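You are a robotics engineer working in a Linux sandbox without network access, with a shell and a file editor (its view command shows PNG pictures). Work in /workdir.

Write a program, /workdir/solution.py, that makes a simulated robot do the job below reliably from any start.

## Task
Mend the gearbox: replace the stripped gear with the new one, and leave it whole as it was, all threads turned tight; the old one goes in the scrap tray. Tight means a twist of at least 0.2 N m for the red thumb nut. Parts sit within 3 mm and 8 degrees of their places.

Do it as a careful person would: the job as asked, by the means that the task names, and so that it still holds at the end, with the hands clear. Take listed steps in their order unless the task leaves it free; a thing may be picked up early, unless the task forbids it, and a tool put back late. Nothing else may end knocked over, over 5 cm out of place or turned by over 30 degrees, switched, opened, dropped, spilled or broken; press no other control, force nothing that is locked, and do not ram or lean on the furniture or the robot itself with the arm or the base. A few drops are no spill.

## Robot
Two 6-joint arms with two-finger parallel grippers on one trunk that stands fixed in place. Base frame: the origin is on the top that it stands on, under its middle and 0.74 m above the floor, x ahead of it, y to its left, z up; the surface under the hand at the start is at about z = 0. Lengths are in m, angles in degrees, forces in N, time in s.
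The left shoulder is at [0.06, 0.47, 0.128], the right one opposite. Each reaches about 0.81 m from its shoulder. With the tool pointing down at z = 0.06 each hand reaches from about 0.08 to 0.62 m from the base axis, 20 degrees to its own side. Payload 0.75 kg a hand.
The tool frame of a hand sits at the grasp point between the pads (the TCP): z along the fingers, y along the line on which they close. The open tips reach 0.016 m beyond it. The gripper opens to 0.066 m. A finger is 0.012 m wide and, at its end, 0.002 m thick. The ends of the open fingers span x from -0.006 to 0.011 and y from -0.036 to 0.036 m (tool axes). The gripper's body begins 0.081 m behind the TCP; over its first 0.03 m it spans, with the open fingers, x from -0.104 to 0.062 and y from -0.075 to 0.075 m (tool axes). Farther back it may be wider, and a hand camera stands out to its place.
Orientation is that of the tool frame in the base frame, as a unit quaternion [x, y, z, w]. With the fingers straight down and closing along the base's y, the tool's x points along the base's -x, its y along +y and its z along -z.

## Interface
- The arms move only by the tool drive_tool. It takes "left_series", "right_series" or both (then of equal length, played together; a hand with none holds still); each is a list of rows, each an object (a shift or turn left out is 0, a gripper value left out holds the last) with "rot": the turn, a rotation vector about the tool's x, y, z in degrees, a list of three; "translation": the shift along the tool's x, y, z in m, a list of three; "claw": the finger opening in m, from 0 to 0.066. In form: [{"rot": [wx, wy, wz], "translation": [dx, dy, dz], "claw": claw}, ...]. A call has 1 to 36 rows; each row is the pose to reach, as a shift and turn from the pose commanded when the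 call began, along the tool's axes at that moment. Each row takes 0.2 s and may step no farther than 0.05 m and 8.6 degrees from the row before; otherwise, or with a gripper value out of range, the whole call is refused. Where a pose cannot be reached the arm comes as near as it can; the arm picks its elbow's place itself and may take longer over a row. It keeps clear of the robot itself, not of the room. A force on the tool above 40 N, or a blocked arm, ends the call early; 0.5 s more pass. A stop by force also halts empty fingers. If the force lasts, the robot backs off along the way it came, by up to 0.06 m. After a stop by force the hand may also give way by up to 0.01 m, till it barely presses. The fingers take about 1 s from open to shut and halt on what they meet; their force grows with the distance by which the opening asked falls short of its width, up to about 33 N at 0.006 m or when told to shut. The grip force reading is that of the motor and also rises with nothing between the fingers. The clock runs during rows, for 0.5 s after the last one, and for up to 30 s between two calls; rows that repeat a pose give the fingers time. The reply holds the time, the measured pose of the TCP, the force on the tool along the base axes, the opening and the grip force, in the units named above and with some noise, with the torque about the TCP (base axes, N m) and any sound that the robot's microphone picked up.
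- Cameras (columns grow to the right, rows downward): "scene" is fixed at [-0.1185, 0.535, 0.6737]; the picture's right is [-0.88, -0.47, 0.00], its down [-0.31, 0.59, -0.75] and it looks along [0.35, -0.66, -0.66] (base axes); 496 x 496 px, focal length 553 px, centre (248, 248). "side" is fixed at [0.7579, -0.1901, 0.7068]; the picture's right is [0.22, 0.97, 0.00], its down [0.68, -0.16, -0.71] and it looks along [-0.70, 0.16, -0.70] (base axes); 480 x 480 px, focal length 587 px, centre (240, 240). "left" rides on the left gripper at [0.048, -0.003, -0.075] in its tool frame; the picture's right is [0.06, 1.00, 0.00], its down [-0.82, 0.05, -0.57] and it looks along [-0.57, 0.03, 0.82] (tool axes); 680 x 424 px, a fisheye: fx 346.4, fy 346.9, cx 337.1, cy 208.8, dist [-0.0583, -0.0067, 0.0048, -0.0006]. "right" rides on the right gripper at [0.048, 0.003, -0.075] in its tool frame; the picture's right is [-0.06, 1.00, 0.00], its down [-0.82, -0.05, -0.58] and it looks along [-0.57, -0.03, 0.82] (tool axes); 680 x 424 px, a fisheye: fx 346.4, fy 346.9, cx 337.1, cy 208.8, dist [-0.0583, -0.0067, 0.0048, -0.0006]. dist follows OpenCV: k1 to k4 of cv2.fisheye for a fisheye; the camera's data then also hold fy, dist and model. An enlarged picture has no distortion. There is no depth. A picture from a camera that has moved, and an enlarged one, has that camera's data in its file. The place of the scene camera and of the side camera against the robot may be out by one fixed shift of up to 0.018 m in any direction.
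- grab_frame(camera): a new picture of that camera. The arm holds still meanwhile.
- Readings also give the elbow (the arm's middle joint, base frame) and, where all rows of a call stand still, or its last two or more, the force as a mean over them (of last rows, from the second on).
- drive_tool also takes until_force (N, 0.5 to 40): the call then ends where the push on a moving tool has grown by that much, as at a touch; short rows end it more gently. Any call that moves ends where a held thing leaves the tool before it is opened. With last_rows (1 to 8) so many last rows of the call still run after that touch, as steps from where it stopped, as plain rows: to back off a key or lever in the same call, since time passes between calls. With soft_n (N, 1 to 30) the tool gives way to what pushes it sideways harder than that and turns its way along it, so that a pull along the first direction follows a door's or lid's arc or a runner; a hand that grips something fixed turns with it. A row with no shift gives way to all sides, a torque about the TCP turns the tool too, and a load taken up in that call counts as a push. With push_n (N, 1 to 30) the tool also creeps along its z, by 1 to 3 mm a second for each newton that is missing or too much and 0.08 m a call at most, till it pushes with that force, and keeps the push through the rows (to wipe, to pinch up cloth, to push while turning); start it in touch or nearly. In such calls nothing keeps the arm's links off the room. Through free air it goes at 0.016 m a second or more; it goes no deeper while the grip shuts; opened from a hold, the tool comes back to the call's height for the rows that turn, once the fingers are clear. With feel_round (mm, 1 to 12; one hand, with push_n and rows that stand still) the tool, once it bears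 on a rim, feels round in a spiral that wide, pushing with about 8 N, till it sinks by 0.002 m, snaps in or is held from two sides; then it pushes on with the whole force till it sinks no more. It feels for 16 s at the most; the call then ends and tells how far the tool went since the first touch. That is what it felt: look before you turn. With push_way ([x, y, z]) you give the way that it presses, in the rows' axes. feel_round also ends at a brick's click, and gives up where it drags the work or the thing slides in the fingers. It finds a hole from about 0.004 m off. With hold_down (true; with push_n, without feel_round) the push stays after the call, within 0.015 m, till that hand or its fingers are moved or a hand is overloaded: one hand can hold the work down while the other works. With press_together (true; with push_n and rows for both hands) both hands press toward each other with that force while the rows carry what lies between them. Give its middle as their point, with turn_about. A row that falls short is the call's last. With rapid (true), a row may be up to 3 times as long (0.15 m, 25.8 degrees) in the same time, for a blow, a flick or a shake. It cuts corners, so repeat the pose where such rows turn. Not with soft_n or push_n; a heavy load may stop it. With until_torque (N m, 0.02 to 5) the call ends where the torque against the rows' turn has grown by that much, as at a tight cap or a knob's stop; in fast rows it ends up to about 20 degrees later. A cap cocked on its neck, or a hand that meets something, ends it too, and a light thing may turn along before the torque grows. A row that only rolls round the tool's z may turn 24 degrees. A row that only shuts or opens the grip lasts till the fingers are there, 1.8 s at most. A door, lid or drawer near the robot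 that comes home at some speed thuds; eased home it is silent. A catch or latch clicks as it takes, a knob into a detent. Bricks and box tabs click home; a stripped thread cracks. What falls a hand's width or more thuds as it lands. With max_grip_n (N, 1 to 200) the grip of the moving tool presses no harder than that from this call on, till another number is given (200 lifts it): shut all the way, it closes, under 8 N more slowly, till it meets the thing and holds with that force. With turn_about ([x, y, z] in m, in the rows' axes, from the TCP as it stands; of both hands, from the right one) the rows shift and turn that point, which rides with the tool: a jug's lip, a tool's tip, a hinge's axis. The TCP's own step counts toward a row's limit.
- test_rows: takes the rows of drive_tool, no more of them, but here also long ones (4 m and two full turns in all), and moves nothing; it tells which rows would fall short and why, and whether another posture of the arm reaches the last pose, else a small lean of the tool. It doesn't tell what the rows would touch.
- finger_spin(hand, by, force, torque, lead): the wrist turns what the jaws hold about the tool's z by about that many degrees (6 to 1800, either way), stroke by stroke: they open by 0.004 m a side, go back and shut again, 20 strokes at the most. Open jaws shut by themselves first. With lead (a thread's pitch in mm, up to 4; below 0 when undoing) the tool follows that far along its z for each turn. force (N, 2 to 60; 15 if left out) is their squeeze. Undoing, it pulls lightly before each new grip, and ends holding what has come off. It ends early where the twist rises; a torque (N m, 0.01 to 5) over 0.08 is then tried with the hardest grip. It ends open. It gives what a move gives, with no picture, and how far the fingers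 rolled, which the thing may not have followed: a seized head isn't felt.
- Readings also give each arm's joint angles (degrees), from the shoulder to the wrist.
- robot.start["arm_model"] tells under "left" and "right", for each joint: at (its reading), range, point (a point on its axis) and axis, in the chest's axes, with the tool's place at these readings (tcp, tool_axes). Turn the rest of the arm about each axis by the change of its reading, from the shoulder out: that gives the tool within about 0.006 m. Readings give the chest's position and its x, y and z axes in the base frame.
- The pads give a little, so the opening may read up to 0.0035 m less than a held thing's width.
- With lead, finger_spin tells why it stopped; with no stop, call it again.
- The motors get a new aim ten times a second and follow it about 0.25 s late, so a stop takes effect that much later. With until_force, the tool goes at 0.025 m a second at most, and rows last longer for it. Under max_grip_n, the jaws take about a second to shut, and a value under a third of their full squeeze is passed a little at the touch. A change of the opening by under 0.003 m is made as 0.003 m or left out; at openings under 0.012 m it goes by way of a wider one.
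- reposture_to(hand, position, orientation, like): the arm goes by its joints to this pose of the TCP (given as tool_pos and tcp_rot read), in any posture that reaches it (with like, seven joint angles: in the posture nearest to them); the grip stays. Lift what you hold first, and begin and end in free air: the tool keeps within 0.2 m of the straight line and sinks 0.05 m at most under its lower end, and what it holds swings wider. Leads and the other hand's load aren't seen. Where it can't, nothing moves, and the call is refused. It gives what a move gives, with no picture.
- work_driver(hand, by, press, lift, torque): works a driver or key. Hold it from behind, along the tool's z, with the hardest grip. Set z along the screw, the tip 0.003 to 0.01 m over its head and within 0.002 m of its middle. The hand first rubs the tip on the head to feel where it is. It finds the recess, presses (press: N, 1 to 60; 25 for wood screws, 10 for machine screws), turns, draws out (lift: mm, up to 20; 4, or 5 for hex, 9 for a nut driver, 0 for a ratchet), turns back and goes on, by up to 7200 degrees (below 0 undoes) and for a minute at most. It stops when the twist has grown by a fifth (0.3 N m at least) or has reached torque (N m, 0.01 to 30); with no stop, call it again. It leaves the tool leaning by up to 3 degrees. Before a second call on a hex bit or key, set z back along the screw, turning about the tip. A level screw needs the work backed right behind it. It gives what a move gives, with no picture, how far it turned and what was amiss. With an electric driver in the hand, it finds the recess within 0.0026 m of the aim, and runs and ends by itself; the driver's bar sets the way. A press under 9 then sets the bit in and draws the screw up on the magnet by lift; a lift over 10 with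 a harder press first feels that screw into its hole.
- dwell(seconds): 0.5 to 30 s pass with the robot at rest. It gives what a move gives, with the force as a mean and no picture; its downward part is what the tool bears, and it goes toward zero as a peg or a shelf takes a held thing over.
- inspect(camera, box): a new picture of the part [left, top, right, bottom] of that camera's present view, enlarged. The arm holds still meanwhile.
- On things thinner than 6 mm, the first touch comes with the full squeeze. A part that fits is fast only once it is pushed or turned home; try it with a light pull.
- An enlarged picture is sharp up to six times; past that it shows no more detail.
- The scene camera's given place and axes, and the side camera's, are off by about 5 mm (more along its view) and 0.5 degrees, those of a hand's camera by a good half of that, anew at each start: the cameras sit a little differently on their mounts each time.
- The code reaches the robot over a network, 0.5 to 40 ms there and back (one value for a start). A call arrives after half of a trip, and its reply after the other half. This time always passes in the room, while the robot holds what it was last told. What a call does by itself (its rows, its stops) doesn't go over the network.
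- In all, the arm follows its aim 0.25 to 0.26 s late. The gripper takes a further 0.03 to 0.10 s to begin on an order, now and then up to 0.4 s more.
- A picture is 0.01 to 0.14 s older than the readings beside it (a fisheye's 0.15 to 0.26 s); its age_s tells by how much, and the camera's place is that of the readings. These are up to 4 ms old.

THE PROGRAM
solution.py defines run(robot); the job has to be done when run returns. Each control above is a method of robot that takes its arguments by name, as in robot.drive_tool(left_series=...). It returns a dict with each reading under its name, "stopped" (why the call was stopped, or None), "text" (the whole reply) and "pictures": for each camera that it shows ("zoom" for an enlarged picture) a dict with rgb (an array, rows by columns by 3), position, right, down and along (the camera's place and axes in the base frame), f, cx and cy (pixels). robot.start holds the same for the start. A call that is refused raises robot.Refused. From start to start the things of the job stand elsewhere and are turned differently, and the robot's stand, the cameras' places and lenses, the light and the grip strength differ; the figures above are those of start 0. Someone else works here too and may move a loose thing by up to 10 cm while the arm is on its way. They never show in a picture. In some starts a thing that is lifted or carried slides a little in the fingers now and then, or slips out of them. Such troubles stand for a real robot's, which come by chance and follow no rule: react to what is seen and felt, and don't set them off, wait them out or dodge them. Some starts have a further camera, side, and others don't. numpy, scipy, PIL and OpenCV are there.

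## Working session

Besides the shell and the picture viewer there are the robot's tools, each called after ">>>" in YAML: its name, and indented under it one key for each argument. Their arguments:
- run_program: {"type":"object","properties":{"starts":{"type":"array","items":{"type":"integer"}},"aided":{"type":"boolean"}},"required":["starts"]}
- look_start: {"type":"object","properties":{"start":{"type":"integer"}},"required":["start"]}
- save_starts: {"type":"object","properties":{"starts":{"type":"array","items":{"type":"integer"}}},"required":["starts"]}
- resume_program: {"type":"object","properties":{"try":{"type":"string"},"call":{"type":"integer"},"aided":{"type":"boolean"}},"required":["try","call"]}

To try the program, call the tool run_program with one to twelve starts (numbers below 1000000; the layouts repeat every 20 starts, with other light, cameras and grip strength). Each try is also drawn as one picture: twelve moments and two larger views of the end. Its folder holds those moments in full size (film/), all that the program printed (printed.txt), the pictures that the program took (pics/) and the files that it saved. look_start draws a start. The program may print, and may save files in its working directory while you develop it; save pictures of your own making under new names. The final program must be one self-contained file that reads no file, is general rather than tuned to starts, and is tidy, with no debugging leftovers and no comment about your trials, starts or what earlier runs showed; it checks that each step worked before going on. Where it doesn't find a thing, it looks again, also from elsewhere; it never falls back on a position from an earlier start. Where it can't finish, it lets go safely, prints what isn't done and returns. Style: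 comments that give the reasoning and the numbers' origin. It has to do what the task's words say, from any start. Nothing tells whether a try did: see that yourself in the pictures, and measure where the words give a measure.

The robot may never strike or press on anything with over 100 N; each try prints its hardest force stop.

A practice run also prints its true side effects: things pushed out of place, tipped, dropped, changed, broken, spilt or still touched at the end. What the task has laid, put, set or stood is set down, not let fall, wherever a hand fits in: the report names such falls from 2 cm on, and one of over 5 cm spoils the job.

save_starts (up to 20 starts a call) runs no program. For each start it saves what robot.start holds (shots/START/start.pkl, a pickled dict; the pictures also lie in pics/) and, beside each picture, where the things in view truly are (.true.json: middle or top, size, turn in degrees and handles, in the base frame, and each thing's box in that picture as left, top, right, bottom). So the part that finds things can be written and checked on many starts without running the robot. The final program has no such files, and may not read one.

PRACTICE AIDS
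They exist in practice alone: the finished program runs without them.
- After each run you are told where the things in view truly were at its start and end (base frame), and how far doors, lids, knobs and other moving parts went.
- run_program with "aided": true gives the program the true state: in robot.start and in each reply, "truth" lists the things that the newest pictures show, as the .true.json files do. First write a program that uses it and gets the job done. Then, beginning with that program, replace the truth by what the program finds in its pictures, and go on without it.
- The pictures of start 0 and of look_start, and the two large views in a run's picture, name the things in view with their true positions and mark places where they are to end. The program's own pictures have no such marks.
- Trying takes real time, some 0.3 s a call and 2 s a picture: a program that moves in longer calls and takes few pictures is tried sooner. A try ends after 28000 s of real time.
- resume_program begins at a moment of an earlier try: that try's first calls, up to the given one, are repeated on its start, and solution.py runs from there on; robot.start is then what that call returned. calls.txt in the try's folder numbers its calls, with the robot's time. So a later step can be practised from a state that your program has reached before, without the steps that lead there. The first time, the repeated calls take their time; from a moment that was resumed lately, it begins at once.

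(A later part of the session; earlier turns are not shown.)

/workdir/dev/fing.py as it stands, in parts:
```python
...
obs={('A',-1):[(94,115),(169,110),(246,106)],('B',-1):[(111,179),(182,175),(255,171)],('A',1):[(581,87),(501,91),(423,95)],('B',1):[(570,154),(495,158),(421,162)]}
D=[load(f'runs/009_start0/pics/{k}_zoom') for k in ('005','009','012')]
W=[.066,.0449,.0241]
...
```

View /tmp/m.png

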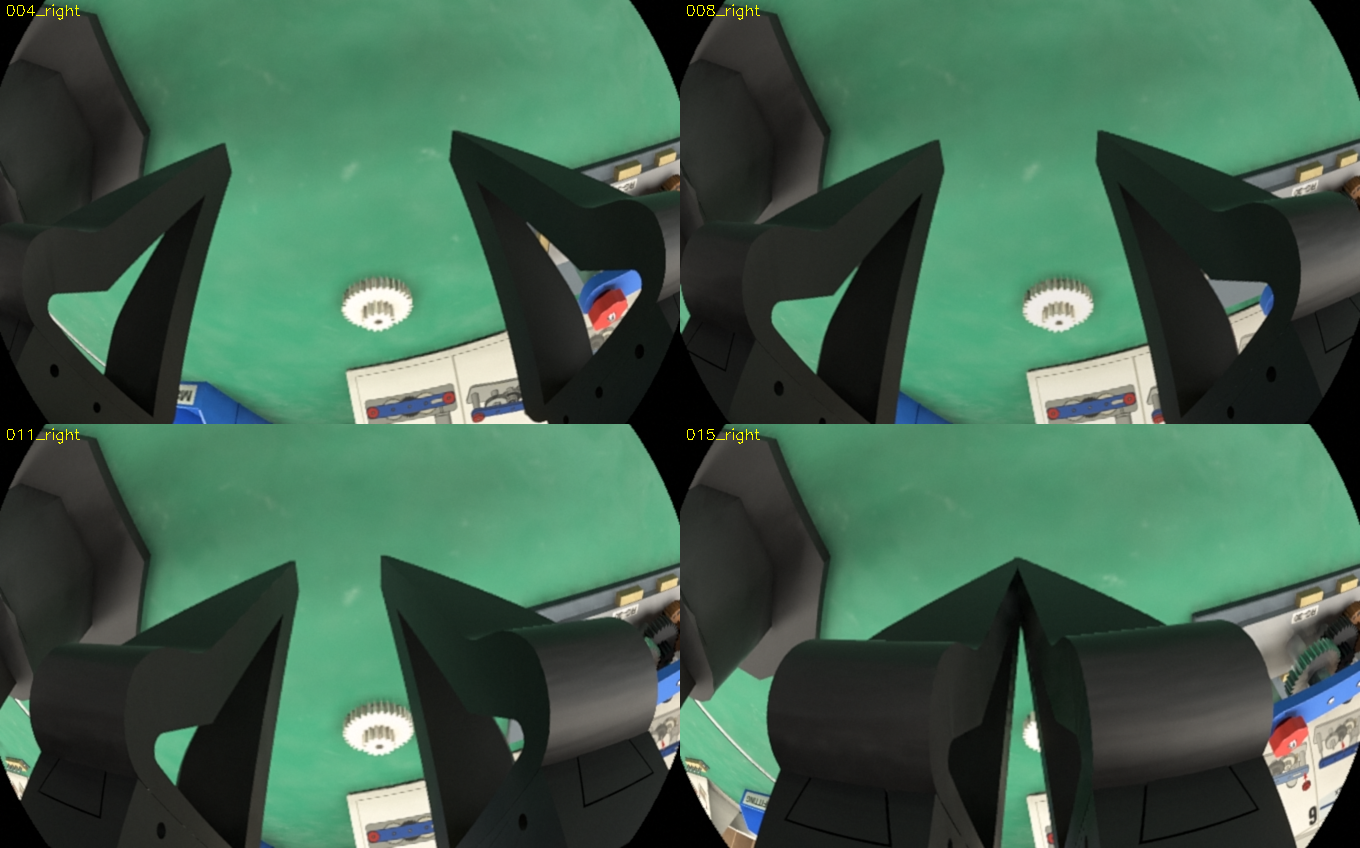

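```bash
mkdir -p /workdir/dev/src; cd /workdir; cat > dev/src/10_geometry.py <<'E'
import cv2
import numpy as np
from scipy.spatial.transform import Rotation

UP = np.array([0.0, 0.0, 1.0])


# ---------------------------------------------------------------- rigid motions

def frame(turn=None, at=(0, 0, 0)):
    """4 x 4 pose from a rotation matrix and a position."""
    pose = np.eye(4)
    if turn is not None:
        pose[:3, :3] = turn
    pose[:3, 3] = at
    return pose


def rotation(vector):
    return cv2.Rodrigues(np.asarray(vector, float))[0]


def rotvec(matrix):
    return Rotation.from_matrix(matrix[:3, :3]).as_rotvec()


def flat(x, y, z=0.0, yaw=0.0):
    """Pose of something that stands level, turned by yaw (radians)."""
    return frame(rotation([0, 0, yaw]), (x, y, z))


def yaw_of(pose):
    return np.arctan2(pose[1, 0], pose[0, 0])


def inverse(pose):
    return frame(pose[:3, :3].T, -pose[:3, :3].T @ pose[:3, 3])


def carry(pose, points):
    return np.asarray(points, float) @ pose[:3, :3].T + pose[:3, 3]


def nudged(pose, step):
    """The pose shifted by step[:3] and turned about its own origin by step[3:]."""
    return frame(rotation(step[3:6]) @ pose[:3, :3], pose[:3, 3] + step[:3])


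def gap(goal, pose):
    """The step that nudged() needs to bring pose to goal."""
    return np.r_[goal[:3, 3] - pose[:3, 3], rotvec(goal[:3, :3] @ pose[:3, :3].T)]


def squared_up(matrix):
    u, _, v = np.linalg.svd(np.asarray(matrix, float))
    return u @ v


def norm(v):
    return np.linalg.norm(v, axis=-1)


def wrapped(angle, period=2 * np.pi):
    return (angle + period / 2) % period - period / 2


def jacobian(fun, x, step=1e-5):
    base = fun(x)
    return base, np.stack([(fun(x + step * e) - base) / step for e in np.eye(len(x))], -1)


E
cat > dev/src/20_view.py <<'E'
# ---------------------------------------------------------------- pictures

class View:
    """One picture with its lens. `read` is the camera's pose as the robot gives it."""

    def __init__(self, picture):
        self.rgb = cv2.GaussianBlur(picture["rgb"].astype(np.float32), (0, 0), 0.6)
        self.size = np.array(self.rgb.shape[1::-1])
        axes = np.array([picture["right"], picture["down"], picture["along"]]).T
        self.read = frame(squared_up(axes), picture["position"])
        self.focal = np.array([picture["f"], picture.get("fy", picture["f"])])
        self.centre = np.array([picture["cx"], picture["cy"]]) + PIXEL_SHIFT
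        self.dist = picture["dist"] if picture.get("model") == "fisheye" else None
        self.free = np.ones(self.rgb.shape[:2], np.uint8)
        if self.dist is not None:
            # The fisheye's round border lies about 345 px from its centre.
            self.free[:] = 0
            cv2.circle(self.free, tuple(int(c) for c in self.centre), 330, 1, -1)

    def _bend(self, angle):
        a, k = angle * angle, self.dist
        return 1 + a * (k[0] + a * (k[1] + a * (k[2] + a * k[3])))

    def pixels(self, points):
        """Where points, given in the camera's frame, lie in the picture."""
        xy, z = points[..., :2], points[..., 2:]
        if self.dist is None:
            return self.centre + self.focal * xy / np.maximum(z, 1e-4)
        radius = norm(xy)[..., None] + 1e-12
        angle = np.minimum(np.arctan2(radius, z), 1.5)
        return self.centre + self.focal * xy / radius * angle * self._bend(angle)

    def rays(self, pixels):
        """Unit directions, in the camera's frame, of the given pixels."""
        xy = (np.asarray(pixels, float) - self.centre) / self.focal
        radius = norm(xy)[..., None] + 1e-12
        angle = np.arctan(radius)
        if self.dist is not None:
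            for _ in range(8):
                angle = radius / self._bend(angle)
        return np.concatenate([xy / radius * np.sin(angle), np.cos(angle)], -1)

    def colours(self, pixels):
        p = np.asarray(pixels, np.float32)
        return cv2.remap(self.rgb, p[..., 0], p[..., 1], cv2.INTER_LINEAR, borderMode=cv2.BORDER_REPLICATE)

    def shows(self, pixels, margin=3):
        """Which pixels lie in the picture and are not hidden by the hand."""
        inside = np.all((pixels >= margin) & (pixels < self.size - margin), -1)
        p = np.clip(pixels, 0, self.size - 1).astype(int)
        return inside & (self.free[p[..., 1], p[..., 0]] > 0)

    def hide(self, points, grow=4):
        """Marks the convex hull of points (camera frame) as hidden."""
        hull = cv2.convexHull(np.clip(self.pixels(points), -5000, 5000).astype(np.int32))
        cv2.fillConvexPoly(self.free, hull, 0)
        cv2.polylines(self.free, [hull], True, 0, 2 * grow)


PIXEL_SHIFT = 0.0


def tint(rgb, name):
    """How strongly a colour leans to a hue, whatever the brightness (grey is 0)."""
    r, g, b = rgb[..., 0], rgb[..., 1], rgb[..., 2]
    lead = {"green": g - np.maximum(r, b), "blue": b - np.maximum(r, g), "red": r - np.maximum(g, b),
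            "yellow": np.minimum(r, g) - b}[name]
    return lead / (rgb.mean(-1) + 8)


def light(rgb):
    return rgb.mean(-1) + 8


# Kinds of edge: the mix of red, green and blue that falls from inside to
# outside, and a test of the colours on the two sides.
EDGE_KINDS = {
    "on_mat": ((0.5, -1, 0.5), lambda i, o: (tint(o, "green") > 0.14) & (tint(i, "green") < 0.6 * tint(o, "green"))),
    "pale": ((0.33, 0.34, 0.33), lambda i, o: (light(i) > 1.3 * light(o)) & (tint(i, "yellow") < 0.2)
             & (np.maximum(tint(o, "blue"), tint(o, "red")) < 0.3)),
    "brass": ((0.5, 0.5, -1), lambda i, o: (tint(i, "yellow") > 0.18) & (tint(o, "yellow") < 0.6 * tint(i, "yellow"))),
    "blue": ((-0.5, -0.5, 1), lambda i, o: (tint(i, "blue") > 0.3) & (tint(o, "blue") < 0.6 * tint(i, "blue"))),
    "red": ((1, -0.5, -0.5), lambda i, o: (tint(i, "red") > 0.5) & (tint(o, "red") < 0.5 * tint(i, "red"))),
    "dark": ((-0.33, -0.34, -0.33), lambda i, o: light(o) > 1.25 * light(i)),
}


class Edges:
    """Points on a model's edges, each with its tangent, its outward side and its kind."""

    def __init__(self, parts):
        self.points, self.along, self.out = (np.vstack([p[k] for p in parts]) for k in range(3))
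        self.kind = np.concatenate([[p[3]] * len(p[0]) for p in parts])


def line_edge(a, b, out, kind, spacing=0.003):
    a, b = np.asarray(a, float), np.asarray(b, float)
    n = max(2, int(norm(b - a) / spacing))
    points = a + (np.arange(n)[:, None] + 0.5) / n * (b - a)
    return points, np.tile((b - a) / norm(b - a), (n, 1)), np.tile(out, (n, 1)), kind


def arc_edge(centre, radius, kind, n, start=0.0, end=2 * np.pi):
    a = start + (np.arange(n) + 0.5) / n * (end - start)
    out = np.c_[np.cos(a), np.sin(a), 0 * a]
    return centre + radius * out, np.cross(UP, out), out, kind


def seek_edges(view, edges, to_camera, reach):
    """Searches across each predicted edge. Gives the pixels found, their normals and which are valid."""
    at = view.pixels(to_camera(edges.points))
    along = view.pixels(to_camera(edges.points + 1e-4 * edges.along)) - at
    along /= norm(along)[:, None] + 1e-12
    normal = np.c_[-along[:, 1], along[:, 0]]
    normal *= np.sign(np.sum(normal * (view.pixels(to_camera(edges.points + 1e-4 * edges.out)) - at), 1))[:, None]
    # Half-pixel steps; the slope is taken over 2 px and the two sides' colours 2.5 px away.
    offsets = np.arange(-reach - 3, reach + 3.01, 0.5)
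    across = at[:, None] + offsets[:, None] * normal[:, None]
    profile = sum(view.colours(across + s * along[:, None]) for s in (-1, 0, 1)) / 3
    slope, allowed = np.zeros((len(at), len(offsets) - 10)), np.zeros((len(at), len(offsets) - 10), bool)
    for kind in set(edges.kind):
        mix, test = EDGE_KINDS[kind]
        p = profile[edges.kind == kind]
        value = p @ np.array(mix, np.float32)
        slope[edges.kind == kind] = value[:, 3:-7] - value[:, 7:-3]
        allowed[edges.kind == kind] = test(p[:, :-10], p[:, 10:])
    offsets = offsets[5:-5]
    peak = (slope[:, 1:-1] >= slope[:, :-2]) & (slope[:, 1:-1] > slope[:, 2:]) & (slope[:, 1:-1] > 3)
    score = slope[:, 1:-1] * (peak & allowed[:, 1:-1]) / (1 + (offsets[1:-1] / reach) ** 2)
    rows, best = np.arange(len(at)), score.argmax(1) + 1
    a, b, c = (slope[rows, best + k] for k in (-1, 0, 1))
    shift = offsets[best] + 0.25 * (a - c) / np.minimum(a - 2 * b + c, -1e-6)
    found = at + np.clip(shift, -reach, reach)[:, None] * normal
    return found, normal, (score.max(1) > 0) & view.shows(found) & view.shows(at), view.shows(at)


class Fit:
    """Result of fit_edges: parameters, their standard errors, and how much of the model was met."""

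    def __init__(self, x, sigma, met, share, rms):
        self.x, self.sigma, self.met, self.share, self.rms = x, sigma, met, share, rms


def fit_edges(view, model, place, x, spread, reaches, centre=None):
    """Moves a model until its edges lie on the picture's.

    model(x) gives the Edges expected in view, place(x) a function from model
    points to the camera's frame. `spread` is the prior uncertainty of each
    parameter about `centre` (default: the first guess).
    """
    x = np.array(x, float)
    centre = x.copy() if centre is None else centre
    prior = np.diag(1 / np.asarray(spread, float) ** 2)
    for reach in reaches:
        edges = model(x)
        found, normal, valid, shown = seek_edges(view, edges, place(x), reach)
        if valid.sum() < 8:
            return Fit(x, np.asarray(spread, float), 0, 0.0, np.inf)
        for scale in np.maximum(0.5, reach * np.array([0.5, 0.3, 0.15])):
            miss, slope = jacobian(lambda v: np.sum((view.pixels(place(v)(edges.points)) - found) * normal, 1), x)
            # Cauchy weights: a wrong edge far from the model has almost no pull.
            # Neighbouring samples share their errors, so each counts as 1.5 px at best.
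            weight = valid / (1 + (miss / scale) ** 2) ** 2 / max(scale, 1.5) ** 2
            information = slope.T @ (slope * weight[:, None]) + prior
            x = x - np.linalg.solve(information, slope.T @ (weight * miss) + prior @ (x - centre))
    met = valid & (np.abs(miss) < 1.2)
    fit = Fit(x, np.sqrt(np.diag(np.linalg.inv(information))), int(met.sum()), met.sum() / max(shown.sum(), 1),
              np.sqrt(np.mean(miss[met] ** 2)) if met.any() else np.inf)
    fit.debug = (edges, found, normal, valid, shown, miss, place)
    return fit


E
cat > dev/dbg.py <<'E'
import json,glob,pickle,sys
def _src(*names):
    import glob
    return ''.join(open(f).read() for f in sorted(glob.glob('/workdir/dev/src/*.py')) if not names or any(n in f for n in names))
exec(_src())
np.set_printoptions(precision=4,suppress=True,linewidth=200)
def load(f):
    f=f[:-4] if f.endswith('.png') else f
    d=json.load(open(f+'.json')); d['rgb']=cv2.imread(f+'.png')[:,:,::-1].copy(); return d
def draw(view,fit,scale=2,crop=None,gamma=0.7):
    im=(255*(np.clip(view.rgb[:,:,::-1],0,255)/255)**gamma).astype('uint8'); im[view.free==0]//=2
    im=cv2.resize(im,None,fx=scale,fy=scale,interpolation=cv2.INTER_CUBIC)
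    for f in (fit if isinstance(fit,list) else [fit]):
        if f is None or not hasattr(f,'debug'): continue
        edges,found,normal,valid,shown,miss,place=f.debug
        at=view.pixels(place(f.x)(edges.points))
        for a,v,s,m in zip(at,valid,shown,miss):
            if s: cv2.circle(im,tuple(((a+.5)*scale*16-8).astype(int)),16,(0,255,0) if v and abs(m)<1.2 else (0,160,255) if v else (0,0,255),-1,cv2.LINE_AA,4)
    if crop: im=im[int(crop[1]*scale):int(crop[3]*scale),int(crop[0]*scale):int(crop[2]*scale)]
    return np.ascontiguousarray(im)
def montage(ims,cols,out='/tmp/m.png',labels=None):
    h=max(i.shape[0] for i in ims); w=max(i.shape[1] for i in ims)
    ims=[np.pad(i,((0,h-i.shape[0]),(0,w-i.shape[1]),(0,0))) for i in ims]
    for i,l in zip(ims,labels or []): cv2.putText(i,str(l),(5,15),0,0.5,(0,255,255),1)
    while len(ims)%cols: ims.append(ims[0]*0)
    cv2.imwrite(out,np.vstack([np.hstack(ims[i:i+cols]) for i in range(0,len(ims),cols)]))
E
cat > dev/fing2.py <<'E'
exec(open('dev/dbg.py').read())
from scipy.optimize import least_squares
mR=squared_up([[-0.0604,-0.8165,-0.5742],[0.9982,-0.0494,-0.0347],[0,-0.5752,0.818]]); M=frame(mR,[.0476,.0032,-.0748])
def model(g,w):
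    xa,xb,yt,xtop,ytop,xin,yin,y0=g
    parts=[]
    for s in (-1,1):
        y=s*(w/2+y0)
        parts+=[line_edge((xa,y+s*yt,.016),(xtop,y+s*ytop,-.008),(1,s,1),'dark',.001),line_edge((xa-.001,y,.016),(xb+.001,y,.016),(0,-s,1),'dark',.0007),line_edge((xb,y,.016),(xin,y+s*yin,-.020),(-1,-s,0),'dark',.0015)]
    return Edges(parts)
g=np.array([.0103,.0004,.0012,.016,.009,-.0105,.0025,0]); x=np.array([0,.0012,-.0018])
V=[View(load(f'runs/009_start0/pics/{k}')) for k in ('005_zoom','009_zoom','012_zoom','004_right','008_right','011_right')]; W=[.066,.0449,.0241]*2
for reach in (6,4,3,2):
    O=[seek_edges(v,model(g,w),lambda P:carry(inverse(M),P+x),reach) for v,w in zip(V,W)]
    cnt=[len(o[0]) for o in O]
    def mk(g,w,n):
        xa,xb,yt,xtop,ytop,xin,yin,y0=g; P=[]
        E0=model(G0,w); return E0.points+ (np.tensordot(dP[w],g-G0,1))
    G0=g.copy(); dP={}
    import copy
    def pts(g,w):
        xa,xb,yt,xtop,ytop,xin,yin,y0=g; out=[]
        for s in (-1,1):
            y=s*(w/2+y0)
            for (a,b),(a0,b0),sp in zip((((xa,y+s*yt,.016),(xtop,y+s*ytop,-.008)),((xa-.001,y,.016),(xb+.001,y,.016)),((xb,y,.016),(xin,y+s*yin,-.02))),
               (((G0[0],G0[2],.016),(G0[3],G0[4],-.008)),((G0[0]-.001,0,.016),(G0[1]+.001,0,.016)),((G0[1],0,.016),(G0[5],G0[6],-.02))),(.001,.0007,.0015)):
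                n=max(2,int(norm(np.subtract(b0,a0))/sp)); out.append(np.array(a)+(np.arange(n)[:,None]+.5)/n*np.subtract(b,a))
        return np.vstack(out)
    def f(z):
        Mi=inverse(nudged(M,np.r_[0,0,0,z[10:13]]))
        return np.concatenate([np.sum((v.pixels(carry(Mi,pts(z[:8],w)+[0,z[8],z[9]]))+(z[13:15] if v.dist is not None else 0)-o[0])*o[1],1)[o[2]] for v,w,o in zip(V,W,O)]+[z[10:13]*100])
    r=least_squares(f,np.r_[g,x[1:],0,0,0,0,0],loss='soft_l1',f_scale=.3,x_scale=1e-3); g=r.x[:8]; x[1:]=r.x[8:10]
    print(r.x[:10]*1e3,np.degrees(r.x[10:13]),r.x[13:],np.median(abs(r.fun)),[o[2].sum() for o in O])
E
python3 dev/fing2.py
```

```text
[ 10.3862   0.487    1.8848  15.3262  11.8683 -12.4162   3.5611  -0.1529   0.7394  -1.9194] [ 0.1822 -0.0452  0.1825] [-0.5177 -0.4007] 0.16472356054856985 [np.int64(102), np.int64(122), np.int64(122), np.int64(122), np.int64(122), np.int64(122)]
[ 10.3265   0.4598   1.9874  15.1287  12.4076 -12.5416   3.6175  -0.1494   0.7288  -1.9093] [ 0.1877 -0.0579  0.1831] [-0.5194 -0.3864] 0.15769939685783338 [np.int64(99), np.int64(124), np.int64(124), np.int64(124), np.int64(124), np.int64(124)]
[ 10.3202   0.398    1.9935  15.0822  12.4931 -12.5093   3.584   -0.1166   0.6726  -1.8108] [ 0.1843 -0.0388  0.201 ] [-0.3884 -0.3988] 0.1322438090425032 [np.int64(73), np.int64(89), np.int64(93), np.int64(124), np.int64(124), np.int64(124)]
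[ 10.4664   0.6121   1.8064  15.2636  12.1546 -12.4517   3.6314  -0.1338   0.8568  -1.9132] [ 0.1832 -0.004   0.1488] [-0.8056 -0.3606] 0.11619133253414626 [np.int64(26), np.int64(40), np.int64(51), np.int64(124), np.int64(124), np.int64(124)]
```

```bash
cd /workdir; sed -i 's/^PIXEL_SHIFT = 0.0$/PIXEL_SHIFT = -0.5/' dev/src/20_view.py; cat > dev/fing3.py <<'E'
exec(open('dev/dbg.py').read())
def model(w):
    xa,xb,yt,xtop,ytop,xin,yin,y0=.01035,.00045,.00195,.0152,.0123,-.0125,.0036,-.00014
    parts=[]
    for s in (-1,1):
        y=s*(w/2+y0)
        parts+=[line_edge((xa,y+s*yt,.016),(xtop,y+s*ytop,-.008),(1,s,1),'dark',.001),line_edge((xa-.001,y,.016),(xb+.001,y,.016),(0,-s,1),'dark',.0007),line_edge((xb,y,.016),(xin,y+s*yin,-.020),(-1,-s,0),'dark',.0015)]
    return Edges(parts)
ims=[]
for side in ('left','right'):
  X=[]
  for s in range(20):
    d=pickle.load(open(f'shots/{s}/start.pkl','rb')); v=View(d['pictures'][side])
    sg=1 if side=='left' else -1
    M=frame(squared_up([[sg*0.060,-0.8165,-0.5743],[0.9982,sg*0.049,sg*0.0347],[0,-0.5753,0.818]]),[.0477,-sg*.003,-.075])
    E=model(d[side+'_width'])
    f=fit_edges(v,lambda x:E,lambda x:(lambda P,T=inverse(nudged(M,x)):carry(T,P)),np.zeros(6),[.003]*3+[.005]*3,(16,8,4,3))
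    X.append(np.r_[f.x[:3]*1e3,np.degrees(f.x[3:])]); print(side,s,X[-1].round(2),f.met,round(f.share,2),round(f.rms,2),(f.sigma[:3]*1e3).round(2))
  print(np.mean(X,0),np.std(X,0))
E
python3 dev/fing3.py
```

```text
left 0 [ 3.38 -2.31 -1.28 -0.05  0.    0.04] 121 0.98 0.21 [0.32 0.46 0.32]
left 1 [-2.1   2.96  2.43 -0.07 -0.06 -0.1 ] 123 0.99 0.15 [0.3  0.42 0.28]
left 2 [ 0.69  1.03  0.37  0.05  0.07 -0.17] 121 0.98 0.2 [0.32 0.45 0.3 ]
left 3 [ 2.83  1.56 -5.34 -0.08  0.01 -0.14] 122 0.98 0.21 [0.35 0.48 0.34]
left 4 [ 1.8   0.55  1.47 -0.05  0.01  0.01] 124 1.0 0.14 [0.31 0.44 0.3 ]
left 5 [ 3.23 -1.06 -5.57 -0.11 -0.02  0.09] 123 0.99 0.15 [0.34 0.47 0.34]
left 6 [-0.55 -1.64  0.88  0.    0.08  0.14] 121 0.98 0.27 [0.31 0.44 0.31]
left 7 [ 1.41  0.6   2.58 -0.15 -0.02  0.15] 124 1.0 0.2 [0.3  0.44 0.32]
left 8 [-0.1   0.71  2.43 -0.08  0.06  0.04] 121 0.98 0.17 [0.3  0.43 0.29]
left 9 [ 2.47 -0.12  1.44 -0.05  0.06 -0.08] 124 1.0 0.15 [0.31 0.45 0.3 ]
left 10 [ 4.11 -0.98 -3.05 -0.1   0.07 -0.05] 124 1.0 0.19 [0.34 0.48 0.33]
left 11 [ 4.87  1.33  1.08 -0.1   0.13 -0.  ] 110 0.89 0.18 [0.32 0.47 0.33]
left 12 [-1.79 -0.84  4.15 -0.   -0.02 -0.13] 117 0.94 0.18 [0.29 0.41 0.31]
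left 13 [-2.11 -1.88  2.99  0.02  0.06 -0.01] 123 0.99 0.13 [0.29 0.42 0.28]
left 14 [ 2.91  0.56  2.72 -0.03  0.08 -0.02] 72 0.58 0.14 [0.33 0.51 0.53]
left 15 [ 1.41  1.84 -0.72  0.01  0.04 -0.19] 124 1.0 0.12 [0.31 0.44 0.3 ]
left 16 [ 2.12 -0.34 -3.42 -0.01  0.02  0.04] 124 1.0 0.14 [0.33 0.46 0.32]
left 17 [-1.63 -0.94  4.65  0.07  0.03 -0.16] 124 1.0 0.11 [0.28 0.41 0.27]
left 18 [ 2.52  1.65 -1.19 -0.1   0.03 -0.08] 124 1.0 0.19 [0.33 0.46 0.32]
left 19 [ 0.73  2.49  7.   -0.14  0.1  -0.04] 121 0.98 0.21 [0.28 0.43 0.28]
[ 1.3089  0.2586  0.6816 -0.049   0.0362 -0.0324] [2.06   1.447  3.1936 0.0594 0.0465 0.0977]
right 0 [-0.12 -0.78  2.16  0.05 -0.01  0.12] 123 0.99 0.2 [0.3  0.43 0.3 ]
right 1 [ 4.38  0.13 -2.55 -0.2   0.    0.46] 122 0.98 0.25 [0.34 0.48 0.34]
right 2 [ 3.36  2.33 -0.02 -0.14 -0.01  0.23] 124 1.0 0.2 [0.32 0.45 0.33]
right 3 [ 1.64  0.17  1.43  0.01 -0.02 -0.03] 123 0.99 0.14 [0.31 0.44 0.3 ]
right 4 [ 0.71 -1.2   1.61  0.    0.13  0.08] 124 1.0 0.17 [0.31 0.44 0.3 ]
right 5 [ 3.75  1.17  0.31  0.08  0.1  -0.03] 124 1.0 0.15 [0.31 0.45 0.32]
right 6 [-0.29 -1.41  2.54  0.06 -0.01  0.12] 124 1.0 0.22 [0.31 0.44 0.3 ]
right 7 [-1.84 -0.31  2.54  0.21 -0.03 -0.23] 122 0.98 0.19 [0.3  0.44 0.3 ]
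right 8 [ 1.53  2.82 -0.96 -0.07  0.03  0.16] 112 0.9 0.21 [0.32 0.45 0.34]
right 9 [ 0.31 -0.38  0.36  0.01  0.   -0.  ] 21 0.17 0.47 [0.49 0.57 0.49]
right 10 [ 4.36  0.25 -2.02  0.02  0.06  0.1 ] 121 0.98 0.16 [0.33 0.47 0.32]
right 11 [-2.45 -0.4   5.88 -0.04  0.13  0.11] 122 0.98 0.15 [0.28 0.41 0.27]
right 12 [-0.66  0.24 -0.31  0.03 -0.    0.17] 120 0.97 0.17 [0.31 0.44 0.31]
right 13 [-3.57 -0.14  6.69  0.19  0.03 -0.16] 120 0.97 0.16 [0.28 0.4  0.27]
right 14 [ 4.19 -0.93  1.72  0.19  0.12 -0.2 ] 119 0.96 0.2 [0.31 0.45 0.32]
right 15 [ 0.51  0.9   1.2  -0.08  0.01  0.16] 124 1.0 0.21 [0.31 0.45 0.31]
right 16 [-1.17 -1.82  2.98  0.01  0.01  0.05] 28 0.23 0.34 [0.51 0.54 0.73]
right 17 [ 4.44 -1.18 -3.16 -0.   -0.02  0.15] 124 1.0 0.13 [0.33 0.47 0.32]
right 18 [ 3.91 -1.79 -4.14  0.04 -0.04  0.  ] 124 1.0 0.2 [0.34 0.47 0.35]
right 19 [ 1.9   0.52 -0.69 -0.05  0.02  0.07] 118 0.95 0.19 [0.33 0.48 0.32]
[ 1.2454 -0.0909  0.7795  0.0163  0.0239  0.0668] [2.4354 1.2058 2.6651 0.1012 0.0512 0.1522]
```

```bash
cd /workdir; cat > dev/src/30_models.py <<'E'
# ---------------------------------------------------------------- the hand as its camera sees it

# The finger's outline in the tool frame, triangulated from pictures at several
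# openings: (x, y outward from the pad's face, z).
TIP_Z = 0.0152
TIP_FRONT, TIP_BACK = (0.0092, -0.0001, TIP_Z), (-0.0007, -0.0001, TIP_Z)
OUTER_EDGE = (0.0092, 0.0018, TIP_Z), (0.0140, 0.0122, -0.0088)
INNER_EDGE_END = (-0.0137, 0.0035, -0.0208)


def on_finger(point, side, width):
    return np.array([point[0], side * (width / 2 + point[1]), point[2]])


def finger_edges(width):
    parts = []
    for side in (-1, 1):
        front, back, end, a, b = (on_finger(p, side, width) for p in (TIP_FRONT, TIP_BACK, INNER_EDGE_END, *OUTER_EDGE))
        parts += [line_edge(a, b, (1, side, 1), "dark", 0.001),
                  line_edge(front - [0.001, 0, 0], back + [0.001, 0, 0], (0, -side, 1), "dark", 0.0007),
                  line_edge(back, end, (-1, -side, 0), "dark", 0.0015)]
    return Edges(parts)


def hide_fingers(view, mount, width):
    """Masks both fingers. `mount` is the camera's pose in the tool frame."""
    blade = [TIP_FRONT, TIP_BACK, OUTER_EDGE[0], (0.017, 0.019, -0.024), (-0.017, 0.0044, -0.030), (-0.028, 0.0075, -0.060)]
    root = [(0.017, 0.005, -0.024), (0.020, 0.005, -0.032), (0.020, 0.030, -0.032), (0.020, 0.070, -0.032),
            (-0.028, 0.0075, -0.060), (0.015, 0.070, -0.068), (0.015, 0.008, -0.068)]
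    for side in (-1, 1):
        for shape in (blade, root):
            view.hide(carry(inverse(mount), [on_finger(p, side, width) for p in shape]))


# ---------------------------------------------------------------- the gearbox

# Gearbox frame: on the bench under the bridge's middle, y along the bridge
# toward the motor's end, x toward the motor's side. Measured in close pictures.
FIXTURE_X, FIXTURE_Y, FIXTURE_Z = (-0.0435, 0.098), 0.1255, 0.008
PLATE_X, PLATE_Y, PLATE_Z, PLATE_CORNER = 0.032, 0.098, 0.014, 0.008
BLOCK_Z = 0.014
BLOCKS = [(x, y, 0.004, 0.013) for x in (-0.0375, 0.0375) for y in (-0.026, 0.026)] + \
         [(0.0, y, 0.012, 0.004) for y in (-0.1035, 0.1035)]
STUD_Y, STUD_TOP, POST_TOP = (0.084, -0.084), 0.092, 0.065
SHAFT_Y, SHAFT_TOP = (0.034, -0.002, -0.038), 0.076
SEAT_Z = (0.020, 0.031, 0.042)
BRIDGE_X, BRIDGE_Y, BRIDGE_THICK = 0.015, 0.098, 0.009


def box_outline(eye, centre, half, top, bottom, kind, corner=0.0, spacing=0.003):
    """Outline of a level box: its foot on the sides that face the eye, its top on the others."""
    parts = []
    for axis in (0, 1):
        for sign in (-1, 1):
            out, along = sign * np.eye(3)[axis], np.eye(3)[1 - axis] * (half[1 - axis] - corner - 0.0005)
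            middle = np.r_[centre, 0] + out * half[axis]
            middle[2] = bottom if (eye - middle) @ out > 0 else top
            parts.append(line_edge(middle - along, middle + along, out, kind, spacing))
    return parts


def hidden_by_pillar(eye, points, centre, radius, top):
    """Which points an upright cylinder hides from the eye."""
    ray = eye - points
    reach = np.clip((top - points[:, 2]) / np.maximum(ray[:, 2], 1e-6), 0, 1)
    t = np.clip(np.sum((centre - points[:, :2]) * ray[:, :2], 1) / (norm(ray[:, :2]) ** 2 + 1e-12), 0, reach)
    return (reach > 0) & (norm(points[:, :2] + t[:, None] * ray[:, :2] - centre) < radius)


def hidden_by_box(eye, points, low, high):
    ray = eye - points + 1e-9
    a, b = (np.array(low) - points) / ray, (np.array(high) - points) / ray
    enter, leave = np.minimum(a, b).max(1), np.maximum(a, b).min(1)
    return (enter < leave) & (leave > 0.01) & (enter < 1)


def keep_edges(edges, keep):
    for name in ("points", "along", "out", "kind"):
        setattr(edges, name, getattr(edges, name)[keep])
    return edges


def gearbox_edges(eye, gears, bridge):
    """The edges that an eye at that place sees, with so many gears on and with or without the bridge."""
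    parts = box_outline(eye, (np.mean(FIXTURE_X), 0), (np.ptp(FIXTURE_X) / 2, FIXTURE_Y), FIXTURE_Z, 0, "on_mat")
    for x, y, dx, dy in BLOCKS:
        parts += box_outline(eye, (x, y), (dx, dy), BLOCK_Z, BLOCK_Z, "brass", spacing=0.002)
    parts += box_outline(eye, (0, 0), (PLATE_X, PLATE_Y), PLATE_Z, PLATE_Z, "pale", PLATE_CORNER, 0.002)
    if bridge:
        parts += box_outline(eye, (0, 0), (BRIDGE_X, BRIDGE_Y), POST_TOP + BRIDGE_THICK, POST_TOP, "blue", 0.03 * 0)[:2]
    edges = Edges(parts)
    p = edges.points
    hidden = hidden_by_box(eye, p, (0.026, 0.040, 0.009), (0.098, 0.085, 0.046))  # the motor
    for y in STUD_Y:
        hidden |= hidden_by_pillar(eye, p, (0, y), 0.008, POST_TOP) & (p[:, 2] < 0.06)
        if bridge:
            hidden |= hidden_by_box(eye, p, (-0.0145, y - 0.0145, 0.074), (0.0145, y + 0.0145, 0.090))
    for y, z in list(zip(SHAFT_Y, SEAT_Z))[:gears]:
        hidden |= hidden_by_pillar(eye, p, (0, y), 0.026, z + 0.011)
    if bridge:
        hidden |= hidden_by_box(eye, p, (-0.016, -0.099, 0.064), (0.016, 0.099, 0.075)) & (p[:, 2] < 0.06)
    return keep_edges(edges, ~hidden)


E
cat > dev/t1.py <<'E'
exec(open('dev/dbg.py').read())
def mount(side):
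    sg=1 if side=='left' else -1
    return frame(squared_up([[sg*0.060,-0.8165,-0.5743],[0.9982,sg*0.049,sg*0.0347],[0,-0.5753,0.818]]),[.0477,-sg*.003,-.075])
M=nudged(mount('right'),np.array([-1.3e-3,-.8e-3,1.4e-3,0,0,0]))
ims=[];OUT=[]
fs=sorted(glob.glob('runs/005*/pics/0*right.png'))[1:]
for f,w in zip(fs,[.066]*8+[.05,.03,.018,0]):
  for g in (f,f[:-13]+'%03d_zoom.png'%(int(f[-13:-10])+1)):
    v=View(load(g)); hide_fingers(v,M,w)
    c0=nudged(flat(-.25,.05)@v.read,np.r_[.0045,-.002,0,np.radians([-2,-.7,-1.6])])
    k=v.focal[0]/346
    fit=fit_edges(v,lambda x:gearbox_edges(nudged(c0,x)[:3,3],3,True),lambda x:(lambda P,T=inverse(nudged(c0,x)):carry(T,P)),np.zeros(6),[.005]*3+[.02]*3,(int(10*k),int(5*k),3,3))
    e=gap(nudged(c0,fit.x),flat(-.25,.05)@v.read)
    print(g[-13:],(e[:3]*1e3).round(2),np.degrees(e[3:]).round(2),fit.met,round(fit.share,2),round(fit.rms,2),(fit.sigma[:3]*1e3).round(2))
    if g==f: ims.append(draw(v,fit,1.2))
    OUT.append((g,w,nudged(c0,fit.x)))
montage([ims[i] for i in (1,3,4,6,8,11)],2)
pickle.dump(OUT,open('/tmp/poses.pkl','wb'))
E
time python3 dev/t1.py
```

```text
003_right.png [ 6.45 -2.71 -1.47] [-2.04 -0.4  -2.13] 281 0.97 0.29 [0.97 2.56 0.64]
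/004_zoom.png [ 5.54 -4.05 -2.36] [-1.82 -0.58 -2.13] 451 0.95 0.42 [0.36 1.36 0.28]
007_right.png [ 6.09 -2.74 -0.78] [-2.1  -0.46 -1.58] 256 1.0 0.32 [0.38 1.3  0.37]
/008_zoom.png [ 5.64 -2.91 -1.58] [-2.17 -0.59 -1.57] 263 0.89 0.36 [0.21 0.97 0.3 ]
012_right.png [ 6.13 -2.62 -1.29] [-2.1  -0.74 -1.56] 326 0.88 0.4 [0.38 1.26 0.34]
/013_zoom.png [ 5.79 -2.9  -1.74] [-2.02 -0.82 -1.57] 275 0.72 0.49 [0.22 0.94 0.23]
016_right.png [ 5.91 -2.55 -1.49] [-2.11 -0.75 -1.39] 377 0.94 0.44 [0.34 0.91 0.33]
/017_zoom.png [ 5.94 -2.35 -1.76] [-2.24 -0.7  -1.38] 235 0.71 0.46 [0.18 0.81 0.22]
021_right.png [ 4.19 -1.33 -0.28] [-1.98 -0.62 -1.46] 489 0.97 0.31 [0.35 0.91 0.39]
/022_zoom.png [ 4.27 -1.46 -0.53] [-1.93 -0.64 -1.46] 515 0.93 0.35 [0.23 0.55 0.23]
025_right.png [ 3.83 -2.15  0.2 ] [-1.61 -0.77 -1.67] 394 0.99 0.34 [0.35 1.26 0.41]
/026_zoom.png [ 3.9  -2.23  0.12] [-1.65 -0.79 -1.67] 413 0.89 0.37 [0.22 0.6  0.21]
030_right.png [ 6.21 -3.43 -2.98] [-2.48 -0.63 -1.44] 208 0.87 0.33 [0.41 1.58 0.49]
/031_zoom.png [ 6.12 -3.57 -2.96] [-2.44 -0.58 -1.44] 243 0.86 0.55 [0.3  0.83 0.29]
034_right.png [ 5.08 -3.32 -3.26] [-2.58 -0.68 -1.54] 398 0.96 0.37 [0.37 1.52 0.5 ]
/035_zoom.png [ 5.   -3.55 -3.27] [-2.47 -0.67 -1.6 ] 408 0.87 0.36 [0.22 0.64 0.27]
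040_right.png [ 5.93 -2.78 -1.64] [-1.99 -0.91 -1.62] 435 0.98 0.33 [0.39 1.41 0.29]
/041_zoom.png [ 5.89 -1.56 -2.08] [-2.31 -0.91 -1.63] 372 0.87 0.44 [0.27 1.07 0.21]
045_right.png [ 5.99 -3.18 -1.45] [-1.88 -0.94 -1.62] 423 0.99 0.36 [0.42 1.44 0.29]
/046_zoom.png [ 5.93 -1.72 -1.85] [-2.25 -0.95 -1.62] 343 0.84 0.4 [0.29 1.29 0.21]
049_right.png [ 5.91 -3.35 -1.48] [-1.86 -0.96 -1.61] 407 0.98 0.35 [0.46 1.41 0.3 ]
/050_zoom.png [ 5.73 -2.33 -1.76] [-2.12 -0.99 -1.6 ] 339 0.85 0.43 [0.33 1.38 0.22]
054_right.png [ 5.69 -2.53 -1.22] [-2.02 -1.03 -1.62] 403 0.98 0.34 [0.55 1.47 0.28]
/055_zoom.png [ 5.32 -2.65 -1.38] [-2.05 -1.11 -1.6 ] 329 0.84 0.42 [0.35 1.04 0.21]
real	0m1.730s
user	0m1.808s
sys	0m0.085s
```

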